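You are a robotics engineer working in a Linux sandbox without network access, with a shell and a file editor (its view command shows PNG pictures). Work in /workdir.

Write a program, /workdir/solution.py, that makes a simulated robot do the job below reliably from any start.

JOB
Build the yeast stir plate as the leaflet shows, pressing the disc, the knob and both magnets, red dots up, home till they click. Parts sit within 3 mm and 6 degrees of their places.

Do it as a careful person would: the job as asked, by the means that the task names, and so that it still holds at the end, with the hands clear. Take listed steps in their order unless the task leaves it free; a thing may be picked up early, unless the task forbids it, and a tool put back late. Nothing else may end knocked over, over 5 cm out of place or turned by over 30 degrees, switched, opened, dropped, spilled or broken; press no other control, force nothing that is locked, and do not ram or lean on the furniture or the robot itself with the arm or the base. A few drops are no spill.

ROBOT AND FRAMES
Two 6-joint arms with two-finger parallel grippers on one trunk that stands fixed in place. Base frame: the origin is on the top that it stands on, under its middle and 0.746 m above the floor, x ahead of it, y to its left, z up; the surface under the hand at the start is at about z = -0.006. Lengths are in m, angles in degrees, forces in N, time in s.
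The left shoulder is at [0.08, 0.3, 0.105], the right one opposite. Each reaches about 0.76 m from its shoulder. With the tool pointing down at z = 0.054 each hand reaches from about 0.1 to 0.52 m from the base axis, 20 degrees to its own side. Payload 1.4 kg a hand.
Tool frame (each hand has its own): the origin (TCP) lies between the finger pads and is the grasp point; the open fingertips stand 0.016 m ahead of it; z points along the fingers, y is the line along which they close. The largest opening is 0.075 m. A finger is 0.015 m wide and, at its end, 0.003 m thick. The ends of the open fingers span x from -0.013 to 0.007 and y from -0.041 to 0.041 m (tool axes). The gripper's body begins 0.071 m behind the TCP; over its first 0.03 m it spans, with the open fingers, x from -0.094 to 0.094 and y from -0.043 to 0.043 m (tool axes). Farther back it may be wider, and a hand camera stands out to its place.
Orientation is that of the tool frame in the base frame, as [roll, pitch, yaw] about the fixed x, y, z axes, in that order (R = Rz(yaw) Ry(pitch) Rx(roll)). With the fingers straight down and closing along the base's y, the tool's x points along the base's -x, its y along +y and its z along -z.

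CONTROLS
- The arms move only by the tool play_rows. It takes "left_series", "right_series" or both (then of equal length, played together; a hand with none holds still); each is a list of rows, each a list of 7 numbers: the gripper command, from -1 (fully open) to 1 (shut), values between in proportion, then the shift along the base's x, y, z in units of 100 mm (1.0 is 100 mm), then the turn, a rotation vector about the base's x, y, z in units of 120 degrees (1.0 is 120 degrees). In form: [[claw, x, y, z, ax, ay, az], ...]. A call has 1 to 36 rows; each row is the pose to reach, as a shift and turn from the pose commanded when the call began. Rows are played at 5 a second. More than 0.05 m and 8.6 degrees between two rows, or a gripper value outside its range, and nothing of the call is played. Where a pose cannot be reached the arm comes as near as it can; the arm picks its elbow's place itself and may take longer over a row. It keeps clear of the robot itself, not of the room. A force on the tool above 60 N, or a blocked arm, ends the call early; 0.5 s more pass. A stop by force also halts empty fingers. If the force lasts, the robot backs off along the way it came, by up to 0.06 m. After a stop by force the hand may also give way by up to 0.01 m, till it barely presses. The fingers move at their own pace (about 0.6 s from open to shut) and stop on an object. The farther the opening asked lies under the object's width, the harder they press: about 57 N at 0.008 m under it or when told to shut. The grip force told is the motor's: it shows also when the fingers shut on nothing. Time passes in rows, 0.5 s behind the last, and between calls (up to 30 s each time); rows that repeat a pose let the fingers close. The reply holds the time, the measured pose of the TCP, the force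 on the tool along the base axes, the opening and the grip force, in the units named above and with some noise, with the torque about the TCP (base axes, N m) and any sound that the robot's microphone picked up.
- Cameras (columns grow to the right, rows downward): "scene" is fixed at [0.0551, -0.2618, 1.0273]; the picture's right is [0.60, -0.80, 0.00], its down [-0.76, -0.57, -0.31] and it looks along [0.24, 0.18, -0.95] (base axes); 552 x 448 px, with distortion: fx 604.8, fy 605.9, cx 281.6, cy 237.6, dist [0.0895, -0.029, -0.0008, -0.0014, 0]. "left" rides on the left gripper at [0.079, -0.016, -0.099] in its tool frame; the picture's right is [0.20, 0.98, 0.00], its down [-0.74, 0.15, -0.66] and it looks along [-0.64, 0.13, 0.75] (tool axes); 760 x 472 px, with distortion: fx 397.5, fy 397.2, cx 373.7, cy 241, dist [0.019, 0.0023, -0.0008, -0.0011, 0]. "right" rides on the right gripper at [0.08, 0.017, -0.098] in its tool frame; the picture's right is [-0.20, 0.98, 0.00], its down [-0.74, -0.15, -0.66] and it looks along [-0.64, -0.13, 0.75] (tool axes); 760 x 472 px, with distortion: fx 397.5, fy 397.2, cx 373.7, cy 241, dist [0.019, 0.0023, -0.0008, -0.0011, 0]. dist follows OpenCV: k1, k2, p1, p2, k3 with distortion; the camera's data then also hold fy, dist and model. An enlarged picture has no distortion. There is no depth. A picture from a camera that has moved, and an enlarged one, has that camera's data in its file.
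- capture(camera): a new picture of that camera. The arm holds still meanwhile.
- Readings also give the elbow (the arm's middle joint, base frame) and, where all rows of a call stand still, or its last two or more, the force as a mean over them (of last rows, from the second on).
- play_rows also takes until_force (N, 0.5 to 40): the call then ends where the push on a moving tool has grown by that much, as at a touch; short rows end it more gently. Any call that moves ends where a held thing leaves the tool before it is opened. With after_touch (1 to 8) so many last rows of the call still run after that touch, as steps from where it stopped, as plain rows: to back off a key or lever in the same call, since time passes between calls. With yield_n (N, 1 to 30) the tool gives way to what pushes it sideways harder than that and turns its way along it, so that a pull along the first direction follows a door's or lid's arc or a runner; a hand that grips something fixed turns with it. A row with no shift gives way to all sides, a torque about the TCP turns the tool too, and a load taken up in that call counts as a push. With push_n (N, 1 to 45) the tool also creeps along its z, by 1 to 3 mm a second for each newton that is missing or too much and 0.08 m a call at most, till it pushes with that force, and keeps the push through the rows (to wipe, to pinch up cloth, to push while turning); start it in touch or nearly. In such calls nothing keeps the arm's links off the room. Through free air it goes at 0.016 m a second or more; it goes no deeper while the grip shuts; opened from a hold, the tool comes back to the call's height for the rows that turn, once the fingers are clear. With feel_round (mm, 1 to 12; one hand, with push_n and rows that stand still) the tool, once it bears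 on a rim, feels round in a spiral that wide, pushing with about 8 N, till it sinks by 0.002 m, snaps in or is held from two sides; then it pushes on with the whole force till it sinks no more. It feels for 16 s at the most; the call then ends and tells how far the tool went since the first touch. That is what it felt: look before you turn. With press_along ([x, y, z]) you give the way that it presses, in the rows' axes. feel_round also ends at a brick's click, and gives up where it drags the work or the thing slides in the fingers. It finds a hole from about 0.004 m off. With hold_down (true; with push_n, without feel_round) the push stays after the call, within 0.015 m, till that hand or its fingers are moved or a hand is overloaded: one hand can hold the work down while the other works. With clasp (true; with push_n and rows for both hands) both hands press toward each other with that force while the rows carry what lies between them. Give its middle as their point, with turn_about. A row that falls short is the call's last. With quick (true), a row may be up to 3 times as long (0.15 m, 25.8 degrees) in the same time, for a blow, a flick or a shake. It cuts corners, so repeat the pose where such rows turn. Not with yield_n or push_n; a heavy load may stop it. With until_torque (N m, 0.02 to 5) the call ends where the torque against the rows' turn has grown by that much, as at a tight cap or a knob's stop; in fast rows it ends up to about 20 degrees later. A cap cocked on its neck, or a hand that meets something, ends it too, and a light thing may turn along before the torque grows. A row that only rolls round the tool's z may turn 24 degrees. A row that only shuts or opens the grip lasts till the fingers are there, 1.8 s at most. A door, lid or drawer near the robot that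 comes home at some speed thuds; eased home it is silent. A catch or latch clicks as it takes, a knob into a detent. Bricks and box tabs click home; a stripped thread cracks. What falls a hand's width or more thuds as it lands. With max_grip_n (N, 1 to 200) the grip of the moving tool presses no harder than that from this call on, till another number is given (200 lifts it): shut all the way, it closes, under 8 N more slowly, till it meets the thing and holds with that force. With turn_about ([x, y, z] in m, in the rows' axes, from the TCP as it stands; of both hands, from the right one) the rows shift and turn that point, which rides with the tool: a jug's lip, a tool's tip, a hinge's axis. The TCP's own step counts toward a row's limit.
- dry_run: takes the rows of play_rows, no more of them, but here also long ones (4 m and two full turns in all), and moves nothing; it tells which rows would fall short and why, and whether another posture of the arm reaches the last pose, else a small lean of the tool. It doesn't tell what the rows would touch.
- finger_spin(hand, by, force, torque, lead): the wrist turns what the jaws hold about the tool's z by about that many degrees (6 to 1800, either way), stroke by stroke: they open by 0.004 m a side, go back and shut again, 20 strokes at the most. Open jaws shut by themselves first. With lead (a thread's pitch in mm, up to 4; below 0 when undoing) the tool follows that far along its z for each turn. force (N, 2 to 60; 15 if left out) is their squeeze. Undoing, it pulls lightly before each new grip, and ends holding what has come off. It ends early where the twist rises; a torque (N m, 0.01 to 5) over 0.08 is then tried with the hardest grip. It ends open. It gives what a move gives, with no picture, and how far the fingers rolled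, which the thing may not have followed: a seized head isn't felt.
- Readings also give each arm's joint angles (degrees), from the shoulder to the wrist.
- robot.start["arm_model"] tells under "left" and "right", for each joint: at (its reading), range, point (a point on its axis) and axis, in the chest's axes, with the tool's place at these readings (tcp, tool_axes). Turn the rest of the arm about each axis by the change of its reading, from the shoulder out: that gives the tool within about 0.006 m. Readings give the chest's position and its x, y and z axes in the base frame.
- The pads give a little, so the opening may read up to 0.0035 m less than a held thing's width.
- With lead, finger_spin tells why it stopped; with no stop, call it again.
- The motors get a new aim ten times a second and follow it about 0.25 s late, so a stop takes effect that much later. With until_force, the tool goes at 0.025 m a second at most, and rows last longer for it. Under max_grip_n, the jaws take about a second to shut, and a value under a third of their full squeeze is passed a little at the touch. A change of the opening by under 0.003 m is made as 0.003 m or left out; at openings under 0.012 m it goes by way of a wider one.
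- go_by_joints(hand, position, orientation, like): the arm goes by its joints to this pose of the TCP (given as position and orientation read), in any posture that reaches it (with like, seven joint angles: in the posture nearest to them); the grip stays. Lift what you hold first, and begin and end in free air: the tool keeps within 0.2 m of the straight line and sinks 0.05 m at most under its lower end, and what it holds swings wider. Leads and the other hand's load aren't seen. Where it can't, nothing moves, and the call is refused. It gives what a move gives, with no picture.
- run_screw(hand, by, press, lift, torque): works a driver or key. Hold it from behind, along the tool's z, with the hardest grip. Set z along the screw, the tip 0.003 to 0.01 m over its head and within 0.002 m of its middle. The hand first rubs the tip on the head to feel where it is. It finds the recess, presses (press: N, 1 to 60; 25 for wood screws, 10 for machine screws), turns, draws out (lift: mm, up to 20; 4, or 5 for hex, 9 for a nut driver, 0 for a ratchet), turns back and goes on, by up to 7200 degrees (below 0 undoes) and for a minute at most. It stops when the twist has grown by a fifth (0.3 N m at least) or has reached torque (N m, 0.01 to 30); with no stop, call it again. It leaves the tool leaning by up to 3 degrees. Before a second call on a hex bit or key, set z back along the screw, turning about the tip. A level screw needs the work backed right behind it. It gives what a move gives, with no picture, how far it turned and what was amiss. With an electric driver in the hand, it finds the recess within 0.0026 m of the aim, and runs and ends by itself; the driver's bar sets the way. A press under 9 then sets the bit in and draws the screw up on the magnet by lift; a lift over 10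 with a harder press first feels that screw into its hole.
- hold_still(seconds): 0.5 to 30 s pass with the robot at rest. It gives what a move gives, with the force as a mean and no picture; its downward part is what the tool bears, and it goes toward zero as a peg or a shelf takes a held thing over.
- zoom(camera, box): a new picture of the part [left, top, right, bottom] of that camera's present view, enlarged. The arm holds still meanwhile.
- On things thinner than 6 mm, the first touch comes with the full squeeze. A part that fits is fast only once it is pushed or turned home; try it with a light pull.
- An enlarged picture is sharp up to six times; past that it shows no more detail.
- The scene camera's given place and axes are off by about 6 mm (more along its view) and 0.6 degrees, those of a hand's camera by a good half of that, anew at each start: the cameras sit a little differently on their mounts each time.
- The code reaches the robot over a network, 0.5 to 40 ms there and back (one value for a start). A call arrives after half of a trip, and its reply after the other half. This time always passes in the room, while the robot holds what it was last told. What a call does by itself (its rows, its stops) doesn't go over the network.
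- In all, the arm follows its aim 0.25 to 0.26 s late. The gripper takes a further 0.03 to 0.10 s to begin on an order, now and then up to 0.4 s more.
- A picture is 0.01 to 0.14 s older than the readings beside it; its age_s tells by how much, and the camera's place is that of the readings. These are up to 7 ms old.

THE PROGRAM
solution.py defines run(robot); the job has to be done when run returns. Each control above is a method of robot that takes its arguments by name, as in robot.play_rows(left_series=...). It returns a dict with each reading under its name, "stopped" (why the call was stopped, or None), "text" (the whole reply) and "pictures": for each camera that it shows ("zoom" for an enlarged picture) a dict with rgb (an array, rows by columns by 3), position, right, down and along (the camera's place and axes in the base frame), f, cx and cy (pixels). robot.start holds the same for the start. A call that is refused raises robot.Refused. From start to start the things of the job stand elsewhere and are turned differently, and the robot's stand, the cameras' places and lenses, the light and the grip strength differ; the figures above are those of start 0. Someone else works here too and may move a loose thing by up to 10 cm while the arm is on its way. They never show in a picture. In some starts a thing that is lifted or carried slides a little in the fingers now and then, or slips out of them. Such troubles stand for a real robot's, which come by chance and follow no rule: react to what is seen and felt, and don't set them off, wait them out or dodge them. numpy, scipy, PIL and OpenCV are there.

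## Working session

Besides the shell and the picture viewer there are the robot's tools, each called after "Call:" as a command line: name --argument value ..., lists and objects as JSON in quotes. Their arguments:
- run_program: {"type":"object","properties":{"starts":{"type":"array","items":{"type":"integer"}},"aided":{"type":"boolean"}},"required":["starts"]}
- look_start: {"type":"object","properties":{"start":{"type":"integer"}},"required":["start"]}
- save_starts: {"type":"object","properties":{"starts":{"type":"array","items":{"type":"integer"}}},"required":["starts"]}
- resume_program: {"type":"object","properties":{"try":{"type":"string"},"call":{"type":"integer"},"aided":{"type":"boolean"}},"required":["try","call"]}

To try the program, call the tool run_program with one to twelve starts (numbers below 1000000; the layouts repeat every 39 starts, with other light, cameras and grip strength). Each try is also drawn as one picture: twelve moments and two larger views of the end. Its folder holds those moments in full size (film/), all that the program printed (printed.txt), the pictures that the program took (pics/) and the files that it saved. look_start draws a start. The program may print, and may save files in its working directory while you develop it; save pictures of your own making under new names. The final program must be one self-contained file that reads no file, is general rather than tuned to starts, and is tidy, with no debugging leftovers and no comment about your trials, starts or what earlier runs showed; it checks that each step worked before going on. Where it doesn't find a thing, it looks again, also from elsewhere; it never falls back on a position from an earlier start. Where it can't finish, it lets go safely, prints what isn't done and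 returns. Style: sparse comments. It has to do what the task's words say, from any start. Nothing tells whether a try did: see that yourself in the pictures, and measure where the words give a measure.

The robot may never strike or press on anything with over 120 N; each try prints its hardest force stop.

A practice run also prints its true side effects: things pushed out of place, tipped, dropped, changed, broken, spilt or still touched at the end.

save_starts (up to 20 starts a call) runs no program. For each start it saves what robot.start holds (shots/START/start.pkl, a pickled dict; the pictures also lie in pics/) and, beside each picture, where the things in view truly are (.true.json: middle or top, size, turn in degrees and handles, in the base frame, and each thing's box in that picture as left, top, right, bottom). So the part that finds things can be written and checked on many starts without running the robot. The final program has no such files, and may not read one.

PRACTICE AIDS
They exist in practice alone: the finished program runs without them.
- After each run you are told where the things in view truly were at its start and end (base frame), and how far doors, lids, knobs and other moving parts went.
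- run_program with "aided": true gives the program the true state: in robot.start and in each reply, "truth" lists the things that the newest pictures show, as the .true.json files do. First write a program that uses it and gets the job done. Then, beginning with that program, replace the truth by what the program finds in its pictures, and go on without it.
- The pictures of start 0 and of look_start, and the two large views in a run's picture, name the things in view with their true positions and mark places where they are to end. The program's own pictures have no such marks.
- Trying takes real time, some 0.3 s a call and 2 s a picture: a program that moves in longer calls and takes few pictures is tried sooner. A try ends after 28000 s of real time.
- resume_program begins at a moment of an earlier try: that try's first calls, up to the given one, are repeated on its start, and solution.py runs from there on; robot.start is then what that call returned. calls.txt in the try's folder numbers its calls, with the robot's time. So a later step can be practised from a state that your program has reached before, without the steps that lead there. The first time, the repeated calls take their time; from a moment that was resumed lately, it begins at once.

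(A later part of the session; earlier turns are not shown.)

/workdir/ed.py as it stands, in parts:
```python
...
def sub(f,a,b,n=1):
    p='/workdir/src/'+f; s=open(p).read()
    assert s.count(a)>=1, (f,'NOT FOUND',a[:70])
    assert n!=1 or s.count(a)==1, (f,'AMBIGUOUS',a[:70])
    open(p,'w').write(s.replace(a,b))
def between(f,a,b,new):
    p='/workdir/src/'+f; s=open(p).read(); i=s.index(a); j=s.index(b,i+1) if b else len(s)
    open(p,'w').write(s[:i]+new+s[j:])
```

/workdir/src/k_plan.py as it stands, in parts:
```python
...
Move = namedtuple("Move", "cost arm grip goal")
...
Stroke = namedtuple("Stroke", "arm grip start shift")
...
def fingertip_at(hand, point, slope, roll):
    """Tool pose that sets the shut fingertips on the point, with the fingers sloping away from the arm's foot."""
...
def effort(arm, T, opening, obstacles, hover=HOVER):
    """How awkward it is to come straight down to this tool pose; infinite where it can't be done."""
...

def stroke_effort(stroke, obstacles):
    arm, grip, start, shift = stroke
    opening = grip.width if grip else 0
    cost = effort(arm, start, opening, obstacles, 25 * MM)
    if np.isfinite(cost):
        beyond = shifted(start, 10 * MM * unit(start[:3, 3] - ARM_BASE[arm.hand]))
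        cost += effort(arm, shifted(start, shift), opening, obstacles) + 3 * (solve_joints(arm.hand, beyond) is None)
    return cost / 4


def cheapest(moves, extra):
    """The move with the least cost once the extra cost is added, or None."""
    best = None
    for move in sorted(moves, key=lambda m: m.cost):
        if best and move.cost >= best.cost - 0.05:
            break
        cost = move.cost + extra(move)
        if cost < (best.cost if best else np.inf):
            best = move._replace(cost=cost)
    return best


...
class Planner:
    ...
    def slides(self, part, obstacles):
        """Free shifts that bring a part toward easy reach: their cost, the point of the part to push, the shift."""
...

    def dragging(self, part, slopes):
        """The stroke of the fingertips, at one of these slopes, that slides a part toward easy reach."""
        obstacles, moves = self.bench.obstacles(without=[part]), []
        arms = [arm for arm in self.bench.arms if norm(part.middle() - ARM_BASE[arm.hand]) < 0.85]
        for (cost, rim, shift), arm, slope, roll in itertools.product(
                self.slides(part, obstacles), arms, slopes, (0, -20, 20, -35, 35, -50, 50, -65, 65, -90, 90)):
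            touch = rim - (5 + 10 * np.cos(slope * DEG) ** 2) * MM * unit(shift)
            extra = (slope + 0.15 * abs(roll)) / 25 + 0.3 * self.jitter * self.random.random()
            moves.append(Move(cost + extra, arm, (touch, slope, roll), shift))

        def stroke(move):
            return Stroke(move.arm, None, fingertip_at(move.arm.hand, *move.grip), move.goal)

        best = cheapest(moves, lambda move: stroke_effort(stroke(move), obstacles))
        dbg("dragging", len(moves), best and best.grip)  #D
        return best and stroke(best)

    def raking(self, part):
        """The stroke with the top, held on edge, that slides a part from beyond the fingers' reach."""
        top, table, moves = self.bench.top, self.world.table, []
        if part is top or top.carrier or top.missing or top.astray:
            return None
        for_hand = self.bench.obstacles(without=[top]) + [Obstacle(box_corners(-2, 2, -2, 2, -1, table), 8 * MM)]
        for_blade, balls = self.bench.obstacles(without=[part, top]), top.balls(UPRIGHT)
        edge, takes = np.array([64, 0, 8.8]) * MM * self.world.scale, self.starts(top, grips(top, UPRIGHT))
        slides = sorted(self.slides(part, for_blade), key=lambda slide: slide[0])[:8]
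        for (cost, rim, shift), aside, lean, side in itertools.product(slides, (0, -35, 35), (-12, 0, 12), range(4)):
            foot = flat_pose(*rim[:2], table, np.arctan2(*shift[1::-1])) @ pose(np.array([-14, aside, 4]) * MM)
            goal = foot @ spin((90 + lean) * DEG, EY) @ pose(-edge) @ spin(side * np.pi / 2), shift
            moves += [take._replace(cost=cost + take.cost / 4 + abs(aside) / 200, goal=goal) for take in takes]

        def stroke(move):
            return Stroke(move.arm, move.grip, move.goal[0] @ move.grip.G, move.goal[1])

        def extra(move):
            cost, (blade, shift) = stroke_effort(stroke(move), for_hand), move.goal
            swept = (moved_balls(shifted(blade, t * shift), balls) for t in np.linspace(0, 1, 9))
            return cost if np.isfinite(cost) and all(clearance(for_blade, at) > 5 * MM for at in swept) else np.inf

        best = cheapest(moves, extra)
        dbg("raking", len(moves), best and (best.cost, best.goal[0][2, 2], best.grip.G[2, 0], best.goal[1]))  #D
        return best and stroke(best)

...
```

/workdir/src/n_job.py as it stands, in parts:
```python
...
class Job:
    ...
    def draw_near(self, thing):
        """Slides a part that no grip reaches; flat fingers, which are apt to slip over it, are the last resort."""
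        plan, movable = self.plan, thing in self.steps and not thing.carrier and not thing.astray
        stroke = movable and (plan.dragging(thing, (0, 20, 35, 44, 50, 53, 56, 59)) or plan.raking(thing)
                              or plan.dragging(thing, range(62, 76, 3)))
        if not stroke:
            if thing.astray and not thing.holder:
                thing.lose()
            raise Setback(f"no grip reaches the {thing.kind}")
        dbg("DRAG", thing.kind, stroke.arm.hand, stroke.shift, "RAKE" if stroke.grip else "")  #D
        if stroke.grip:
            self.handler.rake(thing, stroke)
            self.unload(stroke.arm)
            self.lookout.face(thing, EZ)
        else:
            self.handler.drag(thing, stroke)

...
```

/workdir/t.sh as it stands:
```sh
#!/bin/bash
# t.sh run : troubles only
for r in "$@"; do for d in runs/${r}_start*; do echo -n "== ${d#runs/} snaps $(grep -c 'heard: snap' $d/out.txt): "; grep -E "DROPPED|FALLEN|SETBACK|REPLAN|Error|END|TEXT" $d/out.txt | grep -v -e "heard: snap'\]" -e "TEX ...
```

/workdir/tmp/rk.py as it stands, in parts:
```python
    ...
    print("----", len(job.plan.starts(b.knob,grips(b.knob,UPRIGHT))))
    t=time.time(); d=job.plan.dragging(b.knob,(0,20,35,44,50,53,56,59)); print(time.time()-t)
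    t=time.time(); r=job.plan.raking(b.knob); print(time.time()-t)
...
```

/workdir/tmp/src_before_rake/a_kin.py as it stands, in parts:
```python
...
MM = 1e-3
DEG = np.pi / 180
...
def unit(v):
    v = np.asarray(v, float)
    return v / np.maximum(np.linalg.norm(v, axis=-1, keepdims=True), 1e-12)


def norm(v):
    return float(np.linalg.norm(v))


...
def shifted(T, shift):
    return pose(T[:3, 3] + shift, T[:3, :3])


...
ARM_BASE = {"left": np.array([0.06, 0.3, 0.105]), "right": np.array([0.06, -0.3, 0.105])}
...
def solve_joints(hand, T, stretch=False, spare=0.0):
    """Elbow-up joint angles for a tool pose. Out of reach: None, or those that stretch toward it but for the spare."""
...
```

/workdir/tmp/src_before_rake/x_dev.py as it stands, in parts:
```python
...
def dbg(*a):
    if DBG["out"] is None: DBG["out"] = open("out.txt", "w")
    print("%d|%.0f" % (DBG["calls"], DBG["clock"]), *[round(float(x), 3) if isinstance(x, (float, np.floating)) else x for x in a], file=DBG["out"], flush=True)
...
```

Call:
run_program --starts '[27,66,105,144,240,318]' --aided true

```text
start 27: the program ran to its end; ended at 281 s after 260 calls; force stops 0; side effects: none; picture: runs/061_start27/film.png
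truly, at the start (base frame, m): stir plate case middle [0.292, -0.292, 0.021], turned -35.0 degrees; speed board middle [0.317, -0.054, 0.02], turned -19.0 degrees; fan middle [0.13, -0.157, 0.008], turned 8.0 degrees; stir plate top middle [0.53, -0.281, 0.007], turned 47.0 degrees; magnet disc middle [0.134, 0.009, 0.003], turned 177.0 degrees; magnet middle [0.042, -0.098, 0.003], turned 4.0 degrees; magnet middle [0.142, -0.065, 0.003], turned 73.0 degrees; speed knob middle [0.775, -0.006, 0.006], turned -52.0 degrees; leaflet middle [0.448, 0.149, 0.14], turned 3.0 degrees; slotted block middle [0.317, -0.054, 0.005], turned -19.0 degrees
truly, at the end (base frame, m): stir plate case middle [0.292, -0.292, 0.021], turned -36.0 degrees; speed board middle [0.317, -0.054, 0.02], turned -19.0 degrees; fan middle [0.13, -0.157, 0.008], turned 8.0 degrees; stir plate top middle [0.306, -0.273, 0.049], turned 54.0 degrees; magnet disc middle [0.134, 0.009, 0.003], turned 177.0 degrees; magnet middle [0.042, -0.098, 0.003], turned 4.0 degrees; magnet middle [0.142, -0.065, 0.003], turned 73.0 degrees; speed knob middle [0.254, -0.345, 0.036], turned -64.0 degrees; leaflet middle [0.448, 0.149, 0.14], turned 3.0 degrees; slotted block middle [0.317, -0.054, 0.005], turned -19.0 degrees; dried wort tub middle [-0.138, 0.429, 0.076], turned -17.0 degrees

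start 66: the program ran to its end; ended at 324 s after 306 calls; force stops 0; side effects: none; picture: runs/061_start66/film.png
truly, at the start (base frame, m): stir plate case middle [0.292, -0.292, 0.021], turned -35.0 degrees; speed board middle [0.317, -0.054, 0.02], turned -19.0 degrees; fan middle [0.13, -0.157, 0.008], turned 8.0 degrees; stir plate top middle [0.53, -0.281, 0.007], turned 47.0 degrees; magnet disc middle [0.134, 0.009, 0.003], turned 177.0 degrees; magnet middle [0.042, -0.098, 0.003], turned 4.0 degrees; magnet middle [0.142, -0.065, 0.003], turned 73.0 degrees; speed knob middle [0.775, -0.006, 0.006], turned -52.0 degrees; leaflet middle [0.448, 0.149, 0.14], turned 3.0 degrees; slotted block middle [0.317, -0.054, 0.005], turned -19.0 degrees
truly, at the end (base frame, m): stir plate case middle [0.292, -0.292, 0.021], turned -36.0 degrees; stir plate top middle [0.306, -0.273, 0.049], turned 54.0 degrees; magnet disc middle [0.134, 0.009, 0.003], turned 177.0 degrees; magnet middle [0.042, -0.098, 0.003], turned 4.0 degrees; speed knob middle [0.254, -0.345, 0.036], turned -115.0 degrees; leaflet middle [0.448, 0.149, 0.14], turned 3.0 degrees

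start 105: the program ran to its end; ended at 348 s after 312 calls; force stops 0; side effects: none; picture: runs/061_start105/film.png
truly, at the start (base frame, m): stir plate case middle [0.292, -0.292, 0.021], turned -35.0 degrees; speed board middle [0.317, -0.054, 0.02], turned -19.0 degrees; fan middle [0.13, -0.157, 0.008], turned 8.0 degrees; stir plate top middle [0.53, -0.281, 0.007], turned 47.0 degrees; magnet disc middle [0.134, 0.009, 0.003], turned 177.0 degrees; magnet middle [0.042, -0.098, 0.003], turned 4.0 degrees; magnet middle [0.142, -0.065, 0.003], turned 73.0 degrees; speed knob middle [0.775, -0.006, 0.006], turned -52.0 degrees; leaflet middle [0.448, 0.149, 0.14], turned 3.0 degrees; slotted block middle [0.317, -0.054, 0.005], turned -19.0 degrees
truly, at the end (base frame, m): stir plate case middle [0.292, -0.292, 0.021], turned -35.0 degrees; fan middle [0.13, -0.157, 0.008], turned 8.0 degrees; stir plate top middle [0.306, -0.272, 0.049], turned -35.0 degrees; magnet disc middle [0.134, 0.009, 0.003], turned 177.0 degrees; magnet middle [0.042, -0.098, 0.003], turned 4.0 degrees; magnet middle [0.142, -0.065, 0.003], turned 73.0 degrees; speed knob middle [0.254, -0.345, 0.036], turned 92.0 degrees; leaflet middle [0.448, 0.149, 0.14], turned 3.0 degrees; slotted block middle [0.317, -0.054, 0.005], turned -19.0 degrees

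start 144: the program ran to its end; ended at 341 s after 300 calls; force stops 0; side effects: none; picture: runs/061_start144/film.png
truly, at the start (base frame, m): stir plate case middle [0.292, -0.292, 0.021], turned -35.0 degrees; speed board middle [0.317, -0.054, 0.02], turned -19.0 degrees; fan middle [0.13, -0.157, 0.008], turned 8.0 degrees; stir plate top middle [0.53, -0.281, 0.007], turned 47.0 degrees; magnet disc middle [0.134, 0.009, 0.003], turned 177.0 degrees; magnet middle [0.042, -0.098, 0.003], turned 4.0 degrees; magnet middle [0.142, -0.065, 0.003], turned 73.0 degrees; speed knob middle [0.775, -0.006, 0.006], turned -52.0 degrees; leaflet middle [0.448, 0.149, 0.14], turned 3.0 degrees; slotted block middle [0.317, -0.054, 0.005], turned -19.0 degrees
truly, at the end (base frame, m): stir plate case middle [0.292, -0.292, 0.021], turned -35.0 degrees; speed board middle [0.317, -0.054, 0.02], turned -19.0 degrees; fan middle [0.13, -0.157, 0.008], turned 8.0 degrees; stir plate top middle [0.305, -0.272, 0.049], turned -35.0 degrees; magnet disc middle [0.134, 0.009, 0.003], turned 177.0 degrees; speed knob middle [0.254, -0.345, 0.036], turned -107.0 degrees; leaflet middle [0.448, 0.149, 0.14], turned 3.0 degrees; slotted block middle [0.317, -0.054, 0.005], turned -19.0 degrees

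start 240: the program ran to its end; ended at 494 s after 480 calls; force stops 0; side effects: none; picture: runs/061_start240/film.png
truly, at the start (base frame, m): stir plate case middle [0.452, -0.162, 0.014], turned 152.0 degrees; speed board middle [0.374, 0.064, 0.014], turned -43.0 degrees; fan middle [0.173, 0.022, 0.002], turned -131.0 degrees; stir plate top middle [0.59, 0.017, 0.0], turned 98.0 degrees; magnet disc middle [0.287, -0.029, -0.004], turned 35.0 degrees; magnet middle [0.243, 0.12, -0.004], turned 143.0 degrees; magnet middle [0.314, -0.094, -0.004], turned 87.0 degrees; speed knob middle [0.784, -0.123, 0.0], turned -27.0 degrees; leaflet middle [0.51, 0.273, 0.118], turned -22.0 degrees; slotted block middle [0.374, 0.064, -0.002], turned -43.0 degrees
truly, at the end (base frame, m): stir plate case middle [0.452, -0.162, 0.014], turned 152.0 degrees; speed board middle [0.374, 0.064, 0.014], turned -43.0 degrees; fan middle [0.173, 0.022, 0.002], turned -131.0 degrees; stir plate top middle [0.44, -0.183, 0.042], turned -118.0 degrees; magnet disc middle [0.287, -0.029, -0.004], turned 35.0 degrees; magnet middle [0.243, 0.12, -0.004], turned 143.0 degrees; magnet middle [0.314, -0.094, -0.004], turned 87.0 degrees; speed knob middle [0.797, -0.04, 0.0], turned -63.0 degrees; leaflet middle [0.51, 0.273, 0.118], turned -22.0 degrees; slotted block middle [0.374, 0.064, -0.002], turned -43.0 degrees; dried wort tub middle [-0.128, 0.451, 0.065], turned -11.0 degrees

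start 318: the program ran to its end; ended at 571 s after 512 calls; force stops 0; side effects: none; picture: runs/061_start318/film.png
truly, at the start (base frame, m): stir plate case middle [0.452, -0.162, 0.014], turned 152.0 degrees; speed board middle [0.374, 0.064, 0.014], turned -43.0 degrees; fan middle [0.173, 0.022, 0.002], turned -131.0 degrees; stir plate top middle [0.59, 0.017, 0.0], turned 98.0 degrees; magnet disc middle [0.287, -0.029, -0.004], turned 35.0 degrees; magnet middle [0.243, 0.12, -0.004], turned 143.0 degrees; magnet middle [0.314, -0.094, -0.004], turned 87.0 degrees; speed knob middle [0.784, -0.123, 0.0], turned -27.0 degrees; leaflet middle [0.51, 0.273, 0.118], turned -22.0 degrees; slotted block middle [0.374, 0.064, -0.002], turned -43.0 degrees
truly, at the end (base frame, m): stir plate case middle [0.452, -0.162, 0.014], turned 152.0 degrees; speed board middle [0.374, 0.064, 0.014], turned -43.0 degrees; fan middle [0.173, 0.022, 0.002], turned -131.0 degrees; stir plate top middle [0.441, -0.183, 0.042], turned 152.0 degrees; magnet disc middle [0.287, -0.029, -0.004], turned 35.0 degrees; magnet middle [0.243, 0.12, -0.004], turned 143.0 degrees; magnet middle [0.314, -0.094, -0.004], turned 87.0 degrees; speed knob middle [0.482, -0.106, 0.029], turned 73.0 degrees; leaflet middle [0.51, 0.273, 0.118], turned -22.0 degrees; slotted block middle [0.374, 0.064, -0.002], turned -43.0 degrees
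```

```bash
cd /workdir && ./t.sh 061; for s in 27 66 105 144 240 318; do echo "== $s"; grep -E "DRAG|raking|dragging" runs/061_start$s/out.txt | cut -c1-170; done
```

```text
== 061_start105 snaps 1: 312 END cpu 36.711;
== 061_start144 snaps 1: 300 END cpu 32.795;
== 061_start240 snaps 0: 42 TEXT ['right OOR: row 2 (row 2: arm is stretched; short by 0.004 m and 0.0 degrees)'];43 TEXT ['right OOR: row 2 (row 2: arm is stretched; short by 0.003 m and 0.0 degrees)'];44 TEXT ['right OOR: row 2 (row 2: arm is stretched; short by 0.004 m and 0.0 degrees)'];45 TEXT ['right OOR: row 2 (row 2: arm is stretched; short by 0.003 m and 0.0 degrees)'];47 TEXT ['right OOR: row 2 (row 2: arm is stretched; short by 0.004 m and 0.0 degrees)'];50 TEXT ['right OOR: row 2 (row 2: arm is stretched; short by 0.003 m and 0.0 degrees)'];51 TEXT ['right OOR: row 2 (row 2: arm is stretched; short by 0.003 m and 0.0 degrees)'];53 TEXT ['right OOR: row 1 (row 1: arm is stretched; short by 0.004 m and 0.0 degrees)'];54 TEXT ['right OOR: row 2 (row 2: arm is stretched; short by 0.004 m and 0.0 degrees)'];55 TEXT ['right OOR: row 2 (row 2: arm is stretched; short by 0.003 m and 0.0 degrees)'];55 SB hand
== 061_start27 snaps 1: 123 RP knob ?;260 END cpu 25.602;
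== 061_start318 snaps 1: 43 TEXT ['right OOR: row 1 (row 1: arm is stretched; short by 0.004 m and 0.0 degrees)'];45 TEXT ['right OOR: row 1 (row 1: arm is stretched; short by 0.004 m and 0.0 degrees)'];47 TEXT ['right OOR: row 1 (row 1: arm is stretched; short by 0.003 m and 0.0 degrees)'];49 TEXT ['right OOR: row 1 (row 1: arm is stretched; short by 0.003 m and 0.0 degrees)'];51 TEXT ['right OOR: row 1 (row 1: arm is stretched; short by 0.003 m and 0.0 degrees)'];53 TEXT ['right OOR: row 1 (row 1: arm is stretched; short by 0.004 m and 0.0 degrees)'];55 TEXT ['right OOR: row 1 (row 1: arm is stretched; short by 0.003 m and 0.0 degrees)'];56 TEXT ['right OOR: row 2 (row 2: arm is stretched; short by 0.004 m and 0.0 degrees)'];58 TEXT ['right OOR: row 2 (row 2: arm is stretched; short by 0.003 m and 0.0 degrees)'];60 TEXT ['right OOR: row 2 (row 2: arm is stretched; short by 0.003 m and 0.0 degrees)'];61 TEXT ['
== 061_start66 snaps 1: 306 END cpu 30.774;
== 27
28|46 dragging 4576 None
28|46 raking 19296 (np.float64(7.603844432830811), np.float64(6.123233995736766e-17), np.float64(0.20791169081775934), array([-0.12,  0.  ,  0.  ]))
28|46 DRAG knob right [-0.12  0.    0.  ] RAKE
85|115 dragging 3168 (array([ 0.7 , -0.01,  0.01]), 53, -50)
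85|115 DRAG knob right [-0.1  -0.06  0.  ] 
== 66
28|50 dragging 4576 None
28|50 raking 19872 (np.float64(9.486700052022934), np.float64(-0.20791169081775934), np.float64(0.4067366430758002), array([-0.12,  0.  ,  0.  ]))
28|50 DRAG knob right [-0.12  0.    0.  ] RAKE
89|126 dragging 3520 (array([ 0.7 , -0.  ,  0.01]), 53, -50)
89|126 DRAG knob right [-0.1  -0.06  0.  ] 
== 105
72|91 dragging 4576 None
72|91 raking 19584 (np.float64(7.2866566030681135), np.float64(6.123233995736765e-17), np.float64(0.0), array([-0.12, -0.03,  0.  ]))
72|91 DRAG knob right [-0.12 -0.03  0.  ] RAKE
147|179 dragging 3520 (array([ 0.69, -0.03,  0.01]), 50, 35)
147|179 DRAG knob right [-0.1  -0.06  0.  ] 
== 144
40|60 dragging 4576 None
40|60 raking 20160 (np.float64(7.307378645837307), np.float64(6.123233995736765e-17), np.float64(0.0), array([-0.12, -0.03,  0.  ]))
40|60 DRAG knob right [-0.12 -0.03  0.  ] RAKE
94|132 dragging 3696 (array([ 0.69, -0.04,  0.01]), 50, 35)
94|132 DRAG knob right [-0.12 -0.03  0.  ] 
== 240
37|62 dragging 3696 (array([ 0.79, -0.14,  0.  ]), 59, 90)
37|62 DRAG knob right [-0.12  0.03  0.  ] 
67|92 dragging 1848 (array([ 0.79, -0.11,  0.  ]), 59, 90)
67|92 DRAG knob right [-0.03 -0.12  0.  ] 
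97|126 dragging 1848 (array([ 0.8 , -0.15,  0.  ]), 59, 90)
97|126 DRAG knob right [-0.05  0.09  0.  ] 
246|284 dragging 3872 None
246|284 dragging 2420 (array([ 0.8 , -0.08,  0.01]), 71, 50)
246|284 DRAG knob right [-0.06 -0.1   0.  ] 
276|320 dragging 3872 None
276|320 dragging 2420 (array([ 0.8 , -0.08,  0.01]), 71, 50)
276|320 DRAG knob right [-0.03 -0.12  0.  ] 
324|370 dragging 3872 None
324|370 dragging 2420 (array([ 0.8 , -0.12,  0.01]), 71, 50)
324|370 DRAG knob right [-0.06  0.1   0.  ] 
353|408 dragging 4224 None
353|408 dragging 2640 (array([ 0.79, -0.07,  0.01]), 71, 50)
353|408 DRAG knob right [-0.06  0.1   0.  ] 
401|454 dragging 4224 None
401|454 dragging 2640 None
412|459 dragging 4224 None
412|459 dragging 2640 None
424|466 dragging 4224 None
424|466 dragging 2640 None
435|471 dragging 4224 None
435|471 dragging 2640 None
447|477 dragging 4224 None
447|477 dragging 2640 None
458|482 dragging 4224 None
458|482 dragging 2640 None
== 318
37|64 dragging 3872 (array([ 0.79, -0.13,  0.  ]), 59, -90)
37|64 DRAG knob right [-0.12  0.    0.  ] 
94|119 dragging 3872 (array([ 0.8 , -0.13,  0.  ]), 59, 90)
94|119 DRAG knob right [-0.12  0.03  0.  ] 
108|136 dragging 3872 (array([ 0.79, -0.11,  0.  ]), 59, -90)
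108|136 DRAG knob right [-0.08 -0.08  0.  ] 
261|292 dragging 3872 (array([ 0.8 , -0.14,  0.  ]), 59, -90)
261|292 DRAG knob right [-0.08  0.08  0.  ] 
274|300 dragging 3872 None
274|300 dragging 2420 (array([ 0.81, -0.12,  0.  ]), 71, 50)
274|300 DRAG knob right [-0.12 -0.03  0.  ] 
325|358 dragging 3696 (array([ 0.78, -0.13,  0.  ]), 59, 90)
325|358 DRAG knob right [-0.12 -0.03  0.  ] 
```

View /workdir/runs/061_start27/film.png

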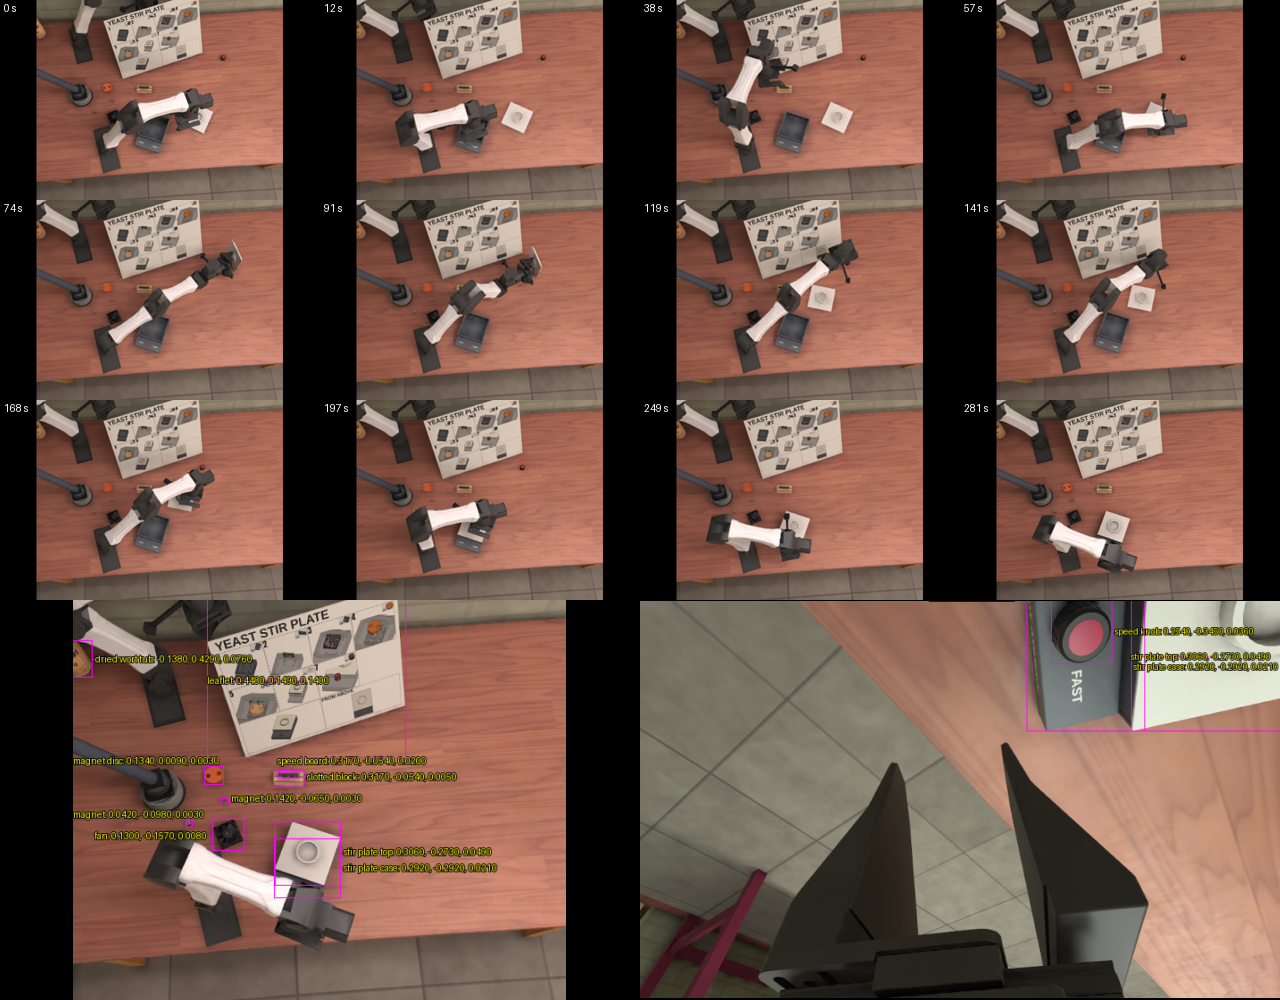

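```bash
cd /workdir && cat > tmp/e1.py <<'E'
from ed import *
between('k_plan.py','def stroke_effort(','def cheapest(','''def stroke_effort(stroke, obstacles, at_full_stretch):
    arm, grip, start, shift = stroke
    opening = grip.width if grip else 0
    cost = effort(arm, start, opening, obstacles, 25 * MM) / 4
    if solve_joints(arm.hand, shifted(start, 14 * MM * unit(start[:3, 3] - ARM_BASE[arm.hand]))) is None:
        cost += at_full_stretch
    return cost + effort(arm, shifted(start, shift), opening, obstacles) / 4 if np.isfinite(cost) else cost


''')
between('k_plan.py','    def dragging(self, part, slopes):','    def raking(','''    def dragging(self, part, sure):
        """The stroke of the fingertips that slides a part nearer; a sure one has steep fingers and reach to spare."""
        obstacles, moves = self.bench.obstacles(without=[part]), []
        slopes = (0, 20, 35, 44, *range(50, 57 if sure else 76, 3))
        for (cost, rim, shift), arm in itertools.product(self.slides(part, obstacles), self.bench.arms):
            before, after = (norm(point - ARM_BASE[arm.hand]) for point in (rim, rim + shift))
            if before > 0.85 or after > max(before - norm(shift) / 2, 0.6):
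                continue
            for slope, roll in itertools.product(slopes, (0, -20, 20, -35, 35, -50, 50, -65, 65, -90, 90)):
                touch = rim - (5 + 10 * np.cos(slope * DEG) ** 2) * MM * unit(shift)
                extra = (slope + 0.15 * abs(roll)) / 25 + 0.3 * self.jitter * self.random.random()
                moves.append(Move(cost + extra, arm, (touch, slope, roll), shift))

        def stroke(move):
            return Stroke(move.arm, None, fingertip_at(move.arm.hand, *move.grip), move.goal)

        best = cheapest(moves, lambda move: stroke_effort(stroke(move), obstacles, np.inf if sure else 0.75))
        dbg("dragging", len(moves), best and best.grip)  #D
        return best and stroke(best)

''')
sub('k_plan.py','stroke_effort(stroke(move), for_hand)','stroke_effort(stroke(move), for_hand, 0.75)')
sub('n_job.py','''        """Slides a part that no grip reaches; flat fingers, which are apt to slip over it, are the last resort."""
''','''        """Slides a part that no grip reaches."""
''')
sub('n_job.py','''(plan.dragging(thing, (0, 20, 35, 44, 50, 53, 56, 59)) or plan.raking(thing)
                              or plan.dragging(thing, range(62, 76, 3)))''','''(plan.dragging(thing, sure=True) or plan.raking(thing) or plan.dragging(thing, sure=False))''')
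E
./py.sh tmp/e1.py && ./build.sh dev && sed -i 's/(0,20,35,44,50,53,56,59)/True/' tmp/rk.py && ./py.sh tmp/rk.py | grep -v "^ \[\|^\[\["; W=140 ./r.sh 061_start27 45 70 "fit|held|low "
```

```text
2969 solution.py
---- 0
dragging 2464 None
0.3009154796600342
raking 17568 (np.float64(8.5251709318161), np.float64(6.123233995736766e-17), np.float64(-0.573576436351046), array([-0.12,  0.  ,  0.  ]))
2.0907766819000244
right [[ 0.57 -0.    0.82  0.78]
---- 0
dragging 2464 None
0.30417871475219727
raking 17568 None
1.135075569152832
---- 0
dragging 1078 None
0.16976380348205566
raking 3456 (np.float64(7.210507783293725), np.float64(0.20791169081775945), np.float64(-0.6946583704589973), array([-0.12,  0.03,  0.  ]))
0.2930922508239746
right [[ 0.47 -0.2   0.86  0.8 ]
55 lowered [0.61 0.17 12.19] [-4.6 -0.2 1.5]
56 drag [-3.1 0.39 5.24] [0.34 -2.12 0.02] [0.15 -0.22 -15.68] [14.2 4.9 -2.]
57 drag [-12.7 -1.13 4.37] [0.32 -2.13 -0.08] [0.15 -0.22 -15.68] [12.4 5. -1.5]
58 drag [-23.56 -1.35 3.41] [0.28 -2.06 -0.22] [0.15 -0.22 -15.68] [7.6 2.6 -1.2]
59 drag [-35.97 -1.15 3.57] [0.26 -2.08 -0.22] [0.15 -0.22 -15.68] [9.1 3.9 -1.]
60 drag [-47.05 -0.94 3.11] [0.22 -2.01 -0.27] [0.15 -0.22 -15.68] [4.9 0.6 -0.2]
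61 drag [-57.86 -1.02 3.45] [0.22 -2.1 -0.22] [0.15 -0.22 -15.68] [6.3 2. -1.1]
62 drag [-71.42 -1.49 3.42] [0.28 -1.92 -0.02] [0.15 -0.22 -15.68] [6. 2.6 -0.6]
63 drag [-81.33 -1.76 3.44] [0.26 -1.85 0.13] [0.15 -0.22 -15.68] [4.2 0.5 -0.2]
64 drag [-94.26 -1.75 3.19] [0.3 -1.76 -0.02] [0.15 -0.22 -15.68] [3.2 0.2 -1.3]
65 drag [-104.93 -1.63 3.71] [0.28 -1.78 -0.02] [0.15 -0.22 -15.68] [6.3 1.9 -2.7]
66 drag [-114.66 -1.09 3.43] [0.29 -1.88 0.13] [0.15 -0.22 -15.68] [6.6 2.6 -2.7]
68 transfer top 1 25 0.165
68 CARRY top right 0.881 [0.48 -0.17 -0.]
68 between 70.0 [-0.74 -30.24 20.05 80.19 -0.19 -0.79]
69 arrived right [1.07 -2.27 1.29] [-0.41 -0.15 0.01]
```

Call:
run_program --starts '[27,66,105,240,318,201,279,213,174,38,77,135]' --aided true

```text
start 27: the program ran to its end; ended at 633 s after 613 calls; force stops 0; side effects: none; picture: runs/062_start27/film.png
truly, at the start (base frame, m): stir plate case middle [0.292, -0.292, 0.021], turned -35.0 degrees; speed board middle [0.317, -0.054, 0.02], turned -19.0 degrees; fan middle [0.13, -0.157, 0.008], turned 8.0 degrees; stir plate top middle [0.53, -0.281, 0.007], turned 47.0 degrees; magnet disc middle [0.134, 0.009, 0.003], turned 177.0 degrees; magnet middle [0.042, -0.098, 0.003], turned 4.0 degrees; magnet middle [0.142, -0.065, 0.003], turned 73.0 degrees; speed knob middle [0.775, -0.006, 0.006], turned -52.0 degrees; leaflet middle [0.448, 0.149, 0.14], turned 3.0 degrees; slotted block middle [0.317, -0.054, 0.005], turned -19.0 degrees
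truly, at the end (base frame, m): stir plate case middle [0.292, -0.292, 0.021], turned -36.0 degrees; stir plate top middle [0.306, -0.273, 0.049], turned 54.0 degrees; speed knob middle [0.254, -0.345, 0.036], turned -61.0 degrees; leaflet middle [0.448, 0.149, 0.14], turned 3.0 degrees; slotted block middle [0.317, -0.055, 0.005], turned -18.0 degrees; dried wort tub middle [-0.138, 0.429, 0.076], turned -17.0 degrees
The stir plate is built.

start 66: the program ran to its end; ended at 900 s after 873 calls; force stops 0; side effects: none; picture: runs/062_start66/film.png
truly, at the start (base frame, m): stir plate case middle [0.292, -0.292, 0.021], turned -35.0 degrees; speed board middle [0.317, -0.054, 0.02], turned -19.0 degrees; fan middle [0.13, -0.157, 0.008], turned 8.0 degrees; stir plate top middle [0.53, -0.281, 0.007], turned 47.0 degrees; magnet disc middle [0.134, 0.009, 0.003], turned 177.0 degrees; magnet middle [0.042, -0.098, 0.003], turned 4.0 degrees; magnet middle [0.142, -0.065, 0.003], turned 73.0 degrees; speed knob middle [0.775, -0.006, 0.006], turned -52.0 degrees; leaflet middle [0.448, 0.149, 0.14], turned 3.0 degrees; slotted block middle [0.317, -0.054, 0.005], turned -19.0 degrees
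truly, at the end (base frame, m): stir plate case middle [0.292, -0.292, 0.021], turned -36.0 degrees; stir plate top middle [0.305, -0.273, 0.049], turned 54.0 degrees; speed knob middle [0.254, -0.345, 0.036], turned -97.0 degrees; leaflet middle [0.448, 0.149, 0.14], turned 3.0 degrees; slotted block middle [0.317, -0.055, 0.005], turned -19.0 degrees
The stir plate is built.

start 105: the program ran to its end; ended at 727 s after 686 calls; force stops 0; side effects: none; picture: runs/062_start105/film.png
truly, at the start (base frame, m): stir plate case middle [0.292, -0.292, 0.021], turned -35.0 degrees; speed board middle [0.317, -0.054, 0.02], turned -19.0 degrees; fan middle [0.13, -0.157, 0.008], turned 8.0 degrees; stir plate top middle [0.53, -0.281, 0.007], turned 47.0 degrees; magnet disc middle [0.134, 0.009, 0.003], turned 177.0 degrees; magnet middle [0.042, -0.098, 0.003], turned 4.0 degrees; magnet middle [0.142, -0.065, 0.003], turned 73.0 degrees; speed knob middle [0.775, -0.006, 0.006], turned -52.0 degrees; leaflet middle [0.448, 0.149, 0.14], turned 3.0 degrees; slotted block middle [0.317, -0.054, 0.005], turned -19.0 degrees
truly, at the end (base frame, m): stir plate case middle [0.292, -0.292, 0.021], turned -36.0 degrees; stir plate top middle [0.306, -0.273, 0.049], turned -35.0 degrees; speed knob middle [0.254, -0.345, 0.036], turned -87.0 degrees; leaflet middle [0.448, 0.149, 0.14], turned 3.0 degrees; slotted block middle [0.317, -0.054, 0.005], turned -19.0 degrees
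The stir plate is built.

start 240: the program ran to its end; ended at 683 s after 648 calls; force stops 0; side effects: none; picture: runs/062_start240/film.png
truly, at the start (base frame, m): stir plate case middle [0.452, -0.162, 0.014], turned 152.0 degrees; speed board middle [0.374, 0.064, 0.014], turned -43.0 degrees; fan middle [0.173, 0.022, 0.002], turned -131.0 degrees; stir plate top middle [0.59, 0.017, 0.0], turned 98.0 degrees; magnet disc middle [0.287, -0.029, -0.004], turned 35.0 degrees; magnet middle [0.243, 0.12, -0.004], turned 143.0 degrees; magnet middle [0.314, -0.094, -0.004], turned 87.0 degrees; speed knob middle [0.784, -0.123, 0.0], turned -27.0 degrees; leaflet middle [0.51, 0.273, 0.118], turned -22.0 degrees; slotted block middle [0.374, 0.064, -0.002], turned -43.0 degrees
truly, at the end (base frame, m): stir plate case middle [0.452, -0.162, 0.014], turned 152.0 degrees; speed board middle [0.419, -0.222, 0.014], turned -28.0 degrees; stir plate top middle [0.44, -0.183, 0.042], turned 62.0 degrees; magnet disc middle [0.441, -0.183, 0.023], turned 152.0 degrees; magnet middle [0.429, -0.176, 0.031], turned 146.0 degrees; speed knob middle [0.482, -0.106, 0.029], turned 123.0 degrees; leaflet middle [0.51, 0.273, 0.118], turned -22.0 degrees; slotted block middle [0.374, 0.063, -0.002], turned -43.0 degrees; dried wort tub middle [-0.128, 0.451, 0.065], turned -11.0 degrees
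The stir plate is built.

start 318: the program ran to its end; ended at 777 s after 711 calls; force stops 0; side effects: none; picture: runs/062_start318/film.png
truly, at the start (base frame, m): stir plate case middle [0.452, -0.162, 0.014], turned 152.0 degrees; speed board middle [0.374, 0.064, 0.014], turned -43.0 degrees; fan middle [0.173, 0.022, 0.002], turned -131.0 degrees; stir plate top middle [0.59, 0.017, 0.0], turned 98.0 degrees; magnet disc middle [0.287, -0.029, -0.004], turned 35.0 degrees; magnet middle [0.243, 0.12, -0.004], turned 143.0 degrees; magnet middle [0.314, -0.094, -0.004], turned 87.0 degrees; speed knob middle [0.784, -0.123, 0.0], turned -27.0 degrees; leaflet middle [0.51, 0.273, 0.118], turned -22.0 degrees; slotted block middle [0.374, 0.064, -0.002], turned -43.0 degrees
truly, at the end (base frame, m): stir plate case middle [0.452, -0.162, 0.014], turned 152.0 degrees; speed board middle [0.419, -0.222, 0.014], turned -28.0 degrees; stir plate top middle [0.44, -0.182, 0.042], turned 62.0 degrees; magnet disc middle [0.441, -0.183, 0.023], turned 152.0 degrees; magnet middle [0.453, -0.19, 0.031], turned 151.0 degrees; speed knob middle [0.482, -0.105, 0.029], turned 120.0 degrees; leaflet middle [0.51, 0.273, 0.118], turned -22.0 degrees; slotted block middle [0.374, 0.063, -0.002], turned -43.0 degrees
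The stir plate is built.

start 201: the program ran to its end; ended at 781 s after 739 calls; force stops 0; side effects: none; picture: runs/062_start201/film.png
truly, at the start (base frame, m): stir plate case middle [0.452, -0.162, 0.014], turned 152.0 degrees; speed board middle [0.374, 0.064, 0.014], turned -43.0 degrees; fan middle [0.173, 0.022, 0.002], turned -131.0 degrees; stir plate top middle [0.59, 0.017, 0.0], turned 98.0 degrees; magnet disc middle [0.287, -0.029, -0.004], turned 35.0 degrees; magnet middle [0.243, 0.12, -0.004], turned 143.0 degrees; magnet middle [0.314, -0.094, -0.004], turned 87.0 degrees; speed knob middle [0.784, -0.123, 0.0], turned -27.0 degrees; leaflet middle [0.51, 0.273, 0.118], turned -22.0 degrees; slotted block middle [0.374, 0.064, -0.002], turned -43.0 degrees
truly, at the end (base frame, m): stir plate case middle [0.452, -0.161, 0.014], turned 152.0 degrees; speed board middle [0.419, -0.221, 0.014], turned -28.0 degrees; stir plate top middle [0.441, -0.182, 0.042], turned 61.0 degrees; magnet disc middle [0.441, -0.182, 0.023], turned 152.0 degrees; magnet middle [0.429, -0.176, 0.031], turned 153.0 degrees; speed knob middle [0.482, -0.105, 0.029], turned 121.0 degrees; leaflet middle [0.51, 0.273, 0.118], turned -22.0 degrees; slotted block middle [0.374, 0.064, -0.002], turned -43.0 degrees
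The stir plate is built.

start 279: the program ran to its end; ended at 744 s after 671 calls; force stops 0; side effects: none; picture: runs/062_start279/film.png
truly, at the start (base frame, m): stir plate case middle [0.452, -0.162, 0.014], turned 152.0 degrees; speed board middle [0.374, 0.064, 0.014], turned -43.0 degrees; fan middle [0.173, 0.022, 0.002], turned -131.0 degrees; stir plate top middle [0.59, 0.017, 0.0], turned 98.0 degrees; magnet disc middle [0.287, -0.029, -0.004], turned 35.0 degrees; magnet middle [0.243, 0.12, -0.004], turned 143.0 degrees; magnet middle [0.314, -0.094, -0.004], turned 87.0 degrees; speed knob middle [0.784, -0.123, 0.0], turned -27.0 degrees; leaflet middle [0.51, 0.273, 0.118], turned -22.0 degrees; slotted block middle [0.374, 0.064, -0.002], turned -43.0 degrees
truly, at the end (base frame, m): stir plate case middle [0.452, -0.162, 0.014], turned 152.0 degrees; speed board middle [0.419, -0.221, 0.014], turned -28.0 degrees; stir plate top middle [0.441, -0.182, 0.042], turned 62.0 degrees; magnet disc middle [0.441, -0.183, 0.023], turned 152.0 degrees; magnet middle [0.429, -0.176, 0.031], turned 152.0 degrees; speed knob middle [0.482, -0.105, 0.029], turned 118.0 degrees; leaflet middle [0.51, 0.273, 0.118], turned -22.0 degrees; slotted block middle [0.374, 0.063, -0.002], turned -43.0 degrees
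The stir plate is built.

start 213: the program ran to its end; ended at 794 s after 718 calls; force stops 0; side effects: none; picture: runs/062_start213/film.png
truly, at the start (base frame, m): stir plate case middle [0.489, 0.08, 0.02], turned 10.0 degrees; speed board middle [0.342, 0.041, 0.019], turned -16.0 degrees; fan middle [0.31, -0.095, 0.006], turned -117.0 degrees; stir plate top middle [0.68, -0.094, 0.004], turned 77.0 degrees; magnet disc middle [0.225, 0.118, 0.0], turned -31.0 degrees; magnet middle [0.471, -0.059, 0.0], turned 7.0 degrees; magnet middle [0.215, -0.12, 0.0], turned 106.0 degrees; speed knob middle [0.727, 0.043, 0.003], turned -145.0 degrees; slotted block middle [0.342, 0.041, 0.002], turned -16.0 degrees; leaflet middle [0.576, 0.346, 0.117], turned 1.0 degrees
truly, at the end (base frame, m): stir plate case middle [0.406, 0.139, 0.02], turned 69.0 degrees; speed board middle [0.335, 0.166, 0.019], turned -111.0 degrees; fan middle [0.382, 0.149, 0.016], turned -111.0 degrees; stir plate top middle [0.381, 0.148, 0.05], turned 159.0 degrees; magnet middle [0.377, 0.134, 0.037], turned 83.0 degrees; magnet middle [0.387, 0.163, 0.037], turned 8.0 degrees; speed knob middle [0.471, 0.114, 0.035], turned -70.0 degrees; slotted block middle [0.342, 0.041, 0.002], turned -16.0 degrees; leaflet middle [0.576, 0.346, 0.117], turned 1.0 degrees
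The stir plate is built.

start 174: the program ran to its end; ended at 856 s after 769 calls; force stops 0; side effects: none; picture: runs/062_start174/film.png
truly, at the start (base frame, m): stir plate case middle [0.489, 0.08, 0.02], turned 10.0 degrees; speed board middle [0.342, 0.041, 0.019], turned -16.0 degrees; fan middle [0.31, -0.095, 0.006], turned -117.0 degrees; stir plate top middle [0.68, -0.094, 0.004], turned 77.0 degrees; magnet disc middle [0.225, 0.118, 0.0], turned -31.0 degrees; magnet middle [0.471, -0.059, 0.0], turned 7.0 degrees; magnet middle [0.215, -0.12, 0.0], turned 106.0 degrees; speed knob middle [0.727, 0.043, 0.003], turned -145.0 degrees; slotted block middle [0.342, 0.041, 0.002], turned -16.0 degrees; leaflet middle [0.576, 0.346, 0.117], turned 1.0 degrees
truly, at the end (base frame, m): stir plate case middle [0.384, 0.149, 0.02], turned 64.0 degrees; speed board middle [0.317, 0.183, 0.019], turned -116.0 degrees; fan middle [0.361, 0.162, 0.016], turned -116.0 degrees; stir plate top middle [0.361, 0.161, 0.05], turned 154.0 degrees; magnet middle [0.354, 0.148, 0.037], turned 78.0 degrees; magnet middle [0.368, 0.175, 0.037], turned -11.0 degrees; speed knob middle [0.447, 0.118, 0.035], turned -69.0 degrees; slotted block middle [0.342, 0.041, 0.002], turned -16.0 degrees; leaflet middle [0.576, 0.346, 0.117], turned 1.0 degrees
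The stir plate is built.

start 38: the program ran to its end; ended at 606 s after 564 calls; force stops 0; side effects: none; picture: runs/062_start38/film.png
truly, at the start (base frame, m): stir plate case middle [0.282, -0.13, 0.017], turned -95.0 degrees; speed board middle [0.288, 0.056, 0.016], turned -69.0 degrees; fan middle [0.328, 0.216, 0.005], turned -44.0 degrees; stir plate top middle [0.302, -0.367, 0.003], turned -79.0 degrees; magnet disc middle [0.111, 0.057, -0.001], turned 91.0 degrees; magnet middle [0.454, -0.202, -0.001], turned 125.0 degrees; magnet middle [0.324, -0.034, -0.001], turned -21.0 degrees; speed knob middle [0.175, -0.244, 0.003], turned -45.0 degrees; leaflet middle [0.602, -0.193, 0.128], turned -100.0 degrees; slotted block middle [0.288, 0.056, 0.001], turned -69.0 degrees; dried wort tub middle [0.766, 0.507, 0.067], turned -99.0 degrees
truly, at the end (base frame, m): stir plate case middle [0.283, -0.132, 0.017], turned -95.0 degrees; speed board middle [0.352, -0.138, 0.016], turned -95.0 degrees; fan middle [0.307, -0.134, 0.014], turned -95.0 degrees; stir plate top middle [0.308, -0.134, 0.045], turned -5.0 degrees; magnet middle [0.309, -0.121, 0.033], turned -25.0 degrees; magnet middle [0.306, -0.148, 0.033], turned 23.0 degrees; speed knob middle [0.22, -0.127, 0.032], turned 127.0 degrees; slotted block middle [0.288, 0.056, 0.001], turned -68.0 degrees; leaflet middle [0.602, -0.193, 0.128], turned -100.0 degrees
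The stir plate is built.

start 77: the program ran to its end; ended at 602 s after 556 calls; force stops 0; side effects: none; picture: runs/062_start77/film.png
truly, at the start (base frame, m): stir plate case middle [0.282, -0.13, 0.017], turned -95.0 degrees; speed board middle [0.288, 0.056, 0.016], turned -69.0 degrees; fan middle [0.328, 0.216, 0.005], turned -44.0 degrees; stir plate top middle [0.302, -0.367, 0.003], turned -79.0 degrees; magnet disc middle [0.111, 0.057, -0.001], turned 91.0 degrees; magnet middle [0.454, -0.202, -0.001], turned 125.0 degrees; magnet middle [0.324, -0.034, -0.001], turned -21.0 degrees; speed knob middle [0.175, -0.244, 0.003], turned -45.0 degrees; leaflet middle [0.602, -0.193, 0.128], turned -100.0 degrees; slotted block middle [0.288, 0.056, 0.001], turned -69.0 degrees; dried wort tub middle [0.766, 0.507, 0.067], turned -99.0 degrees
truly, at the end (base frame, m): stir plate case middle [0.282, -0.129, 0.017], turned -95.0 degrees; speed board middle [0.351, -0.136, 0.016], turned -95.0 degrees; fan middle [0.307, -0.132, 0.014], turned -95.0 degrees; stir plate top middle [0.306, -0.131, 0.045], turned -5.0 degrees; magnet middle [0.308, -0.118, 0.033], turned -23.0 degrees; magnet middle [0.305, -0.146, 0.033], turned 23.0 degrees; speed knob middle [0.219, -0.124, 0.032], turned 137.0 degrees; slotted block middle [0.287, 0.056, 0.001], turned -68.0 degrees; leaflet middle [0.602, -0.193, 0.128], turned -100.0 degrees
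The stir plate is built.

start 135: the program ran to its end; ended at 975 s after 964 calls; force stops 0; side effects: none; picture: runs/062_start135/film.png
truly, at the start (base frame, m): stir plate case middle [0.489, 0.08, 0.02], turned 10.0 degrees; speed board middle [0.342, 0.041, 0.019], turned -16.0 degrees; fan middle [0.31, -0.095, 0.006], turned -117.0 degrees; stir plate top middle [0.68, -0.094, 0.004], turned 77.0 degrees; magnet disc middle [0.225, 0.118, 0.0], turned -31.0 degrees; magnet middle [0.471, -0.059, 0.0], turned 7.0 degrees; magnet middle [0.215, -0.12, 0.0], turned 106.0 degrees; speed knob middle [0.727, 0.043, 0.003], turned -145.0 degrees; slotted block middle [0.342, 0.041, 0.002], turned -16.0 degrees; leaflet middle [0.576, 0.346, 0.117], turned 1.0 degrees
truly, at the end (base frame, m): stir plate case middle [0.4, 0.136, 0.02], turned 70.0 degrees; speed board middle [0.329, 0.163, 0.019], turned 70.0 degrees; fan middle [0.377, 0.146, 0.016], turned -110.0 degrees; stir plate top middle [0.376, 0.145, 0.05], turned 160.0 degrees; magnet middle [0.371, 0.132, 0.037], turned -20.0 degrees; magnet middle [0.382, 0.16, 0.037], turned 55.0 degrees; speed knob middle [0.466, 0.112, 0.035], turned -71.0 degrees; slotted block middle [0.342, 0.041, 0.002], turned -16.0 degrees; leaflet middle [0.576, 0.346, 0.117], turned 1.0 degrees
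The stir plate is built.
```

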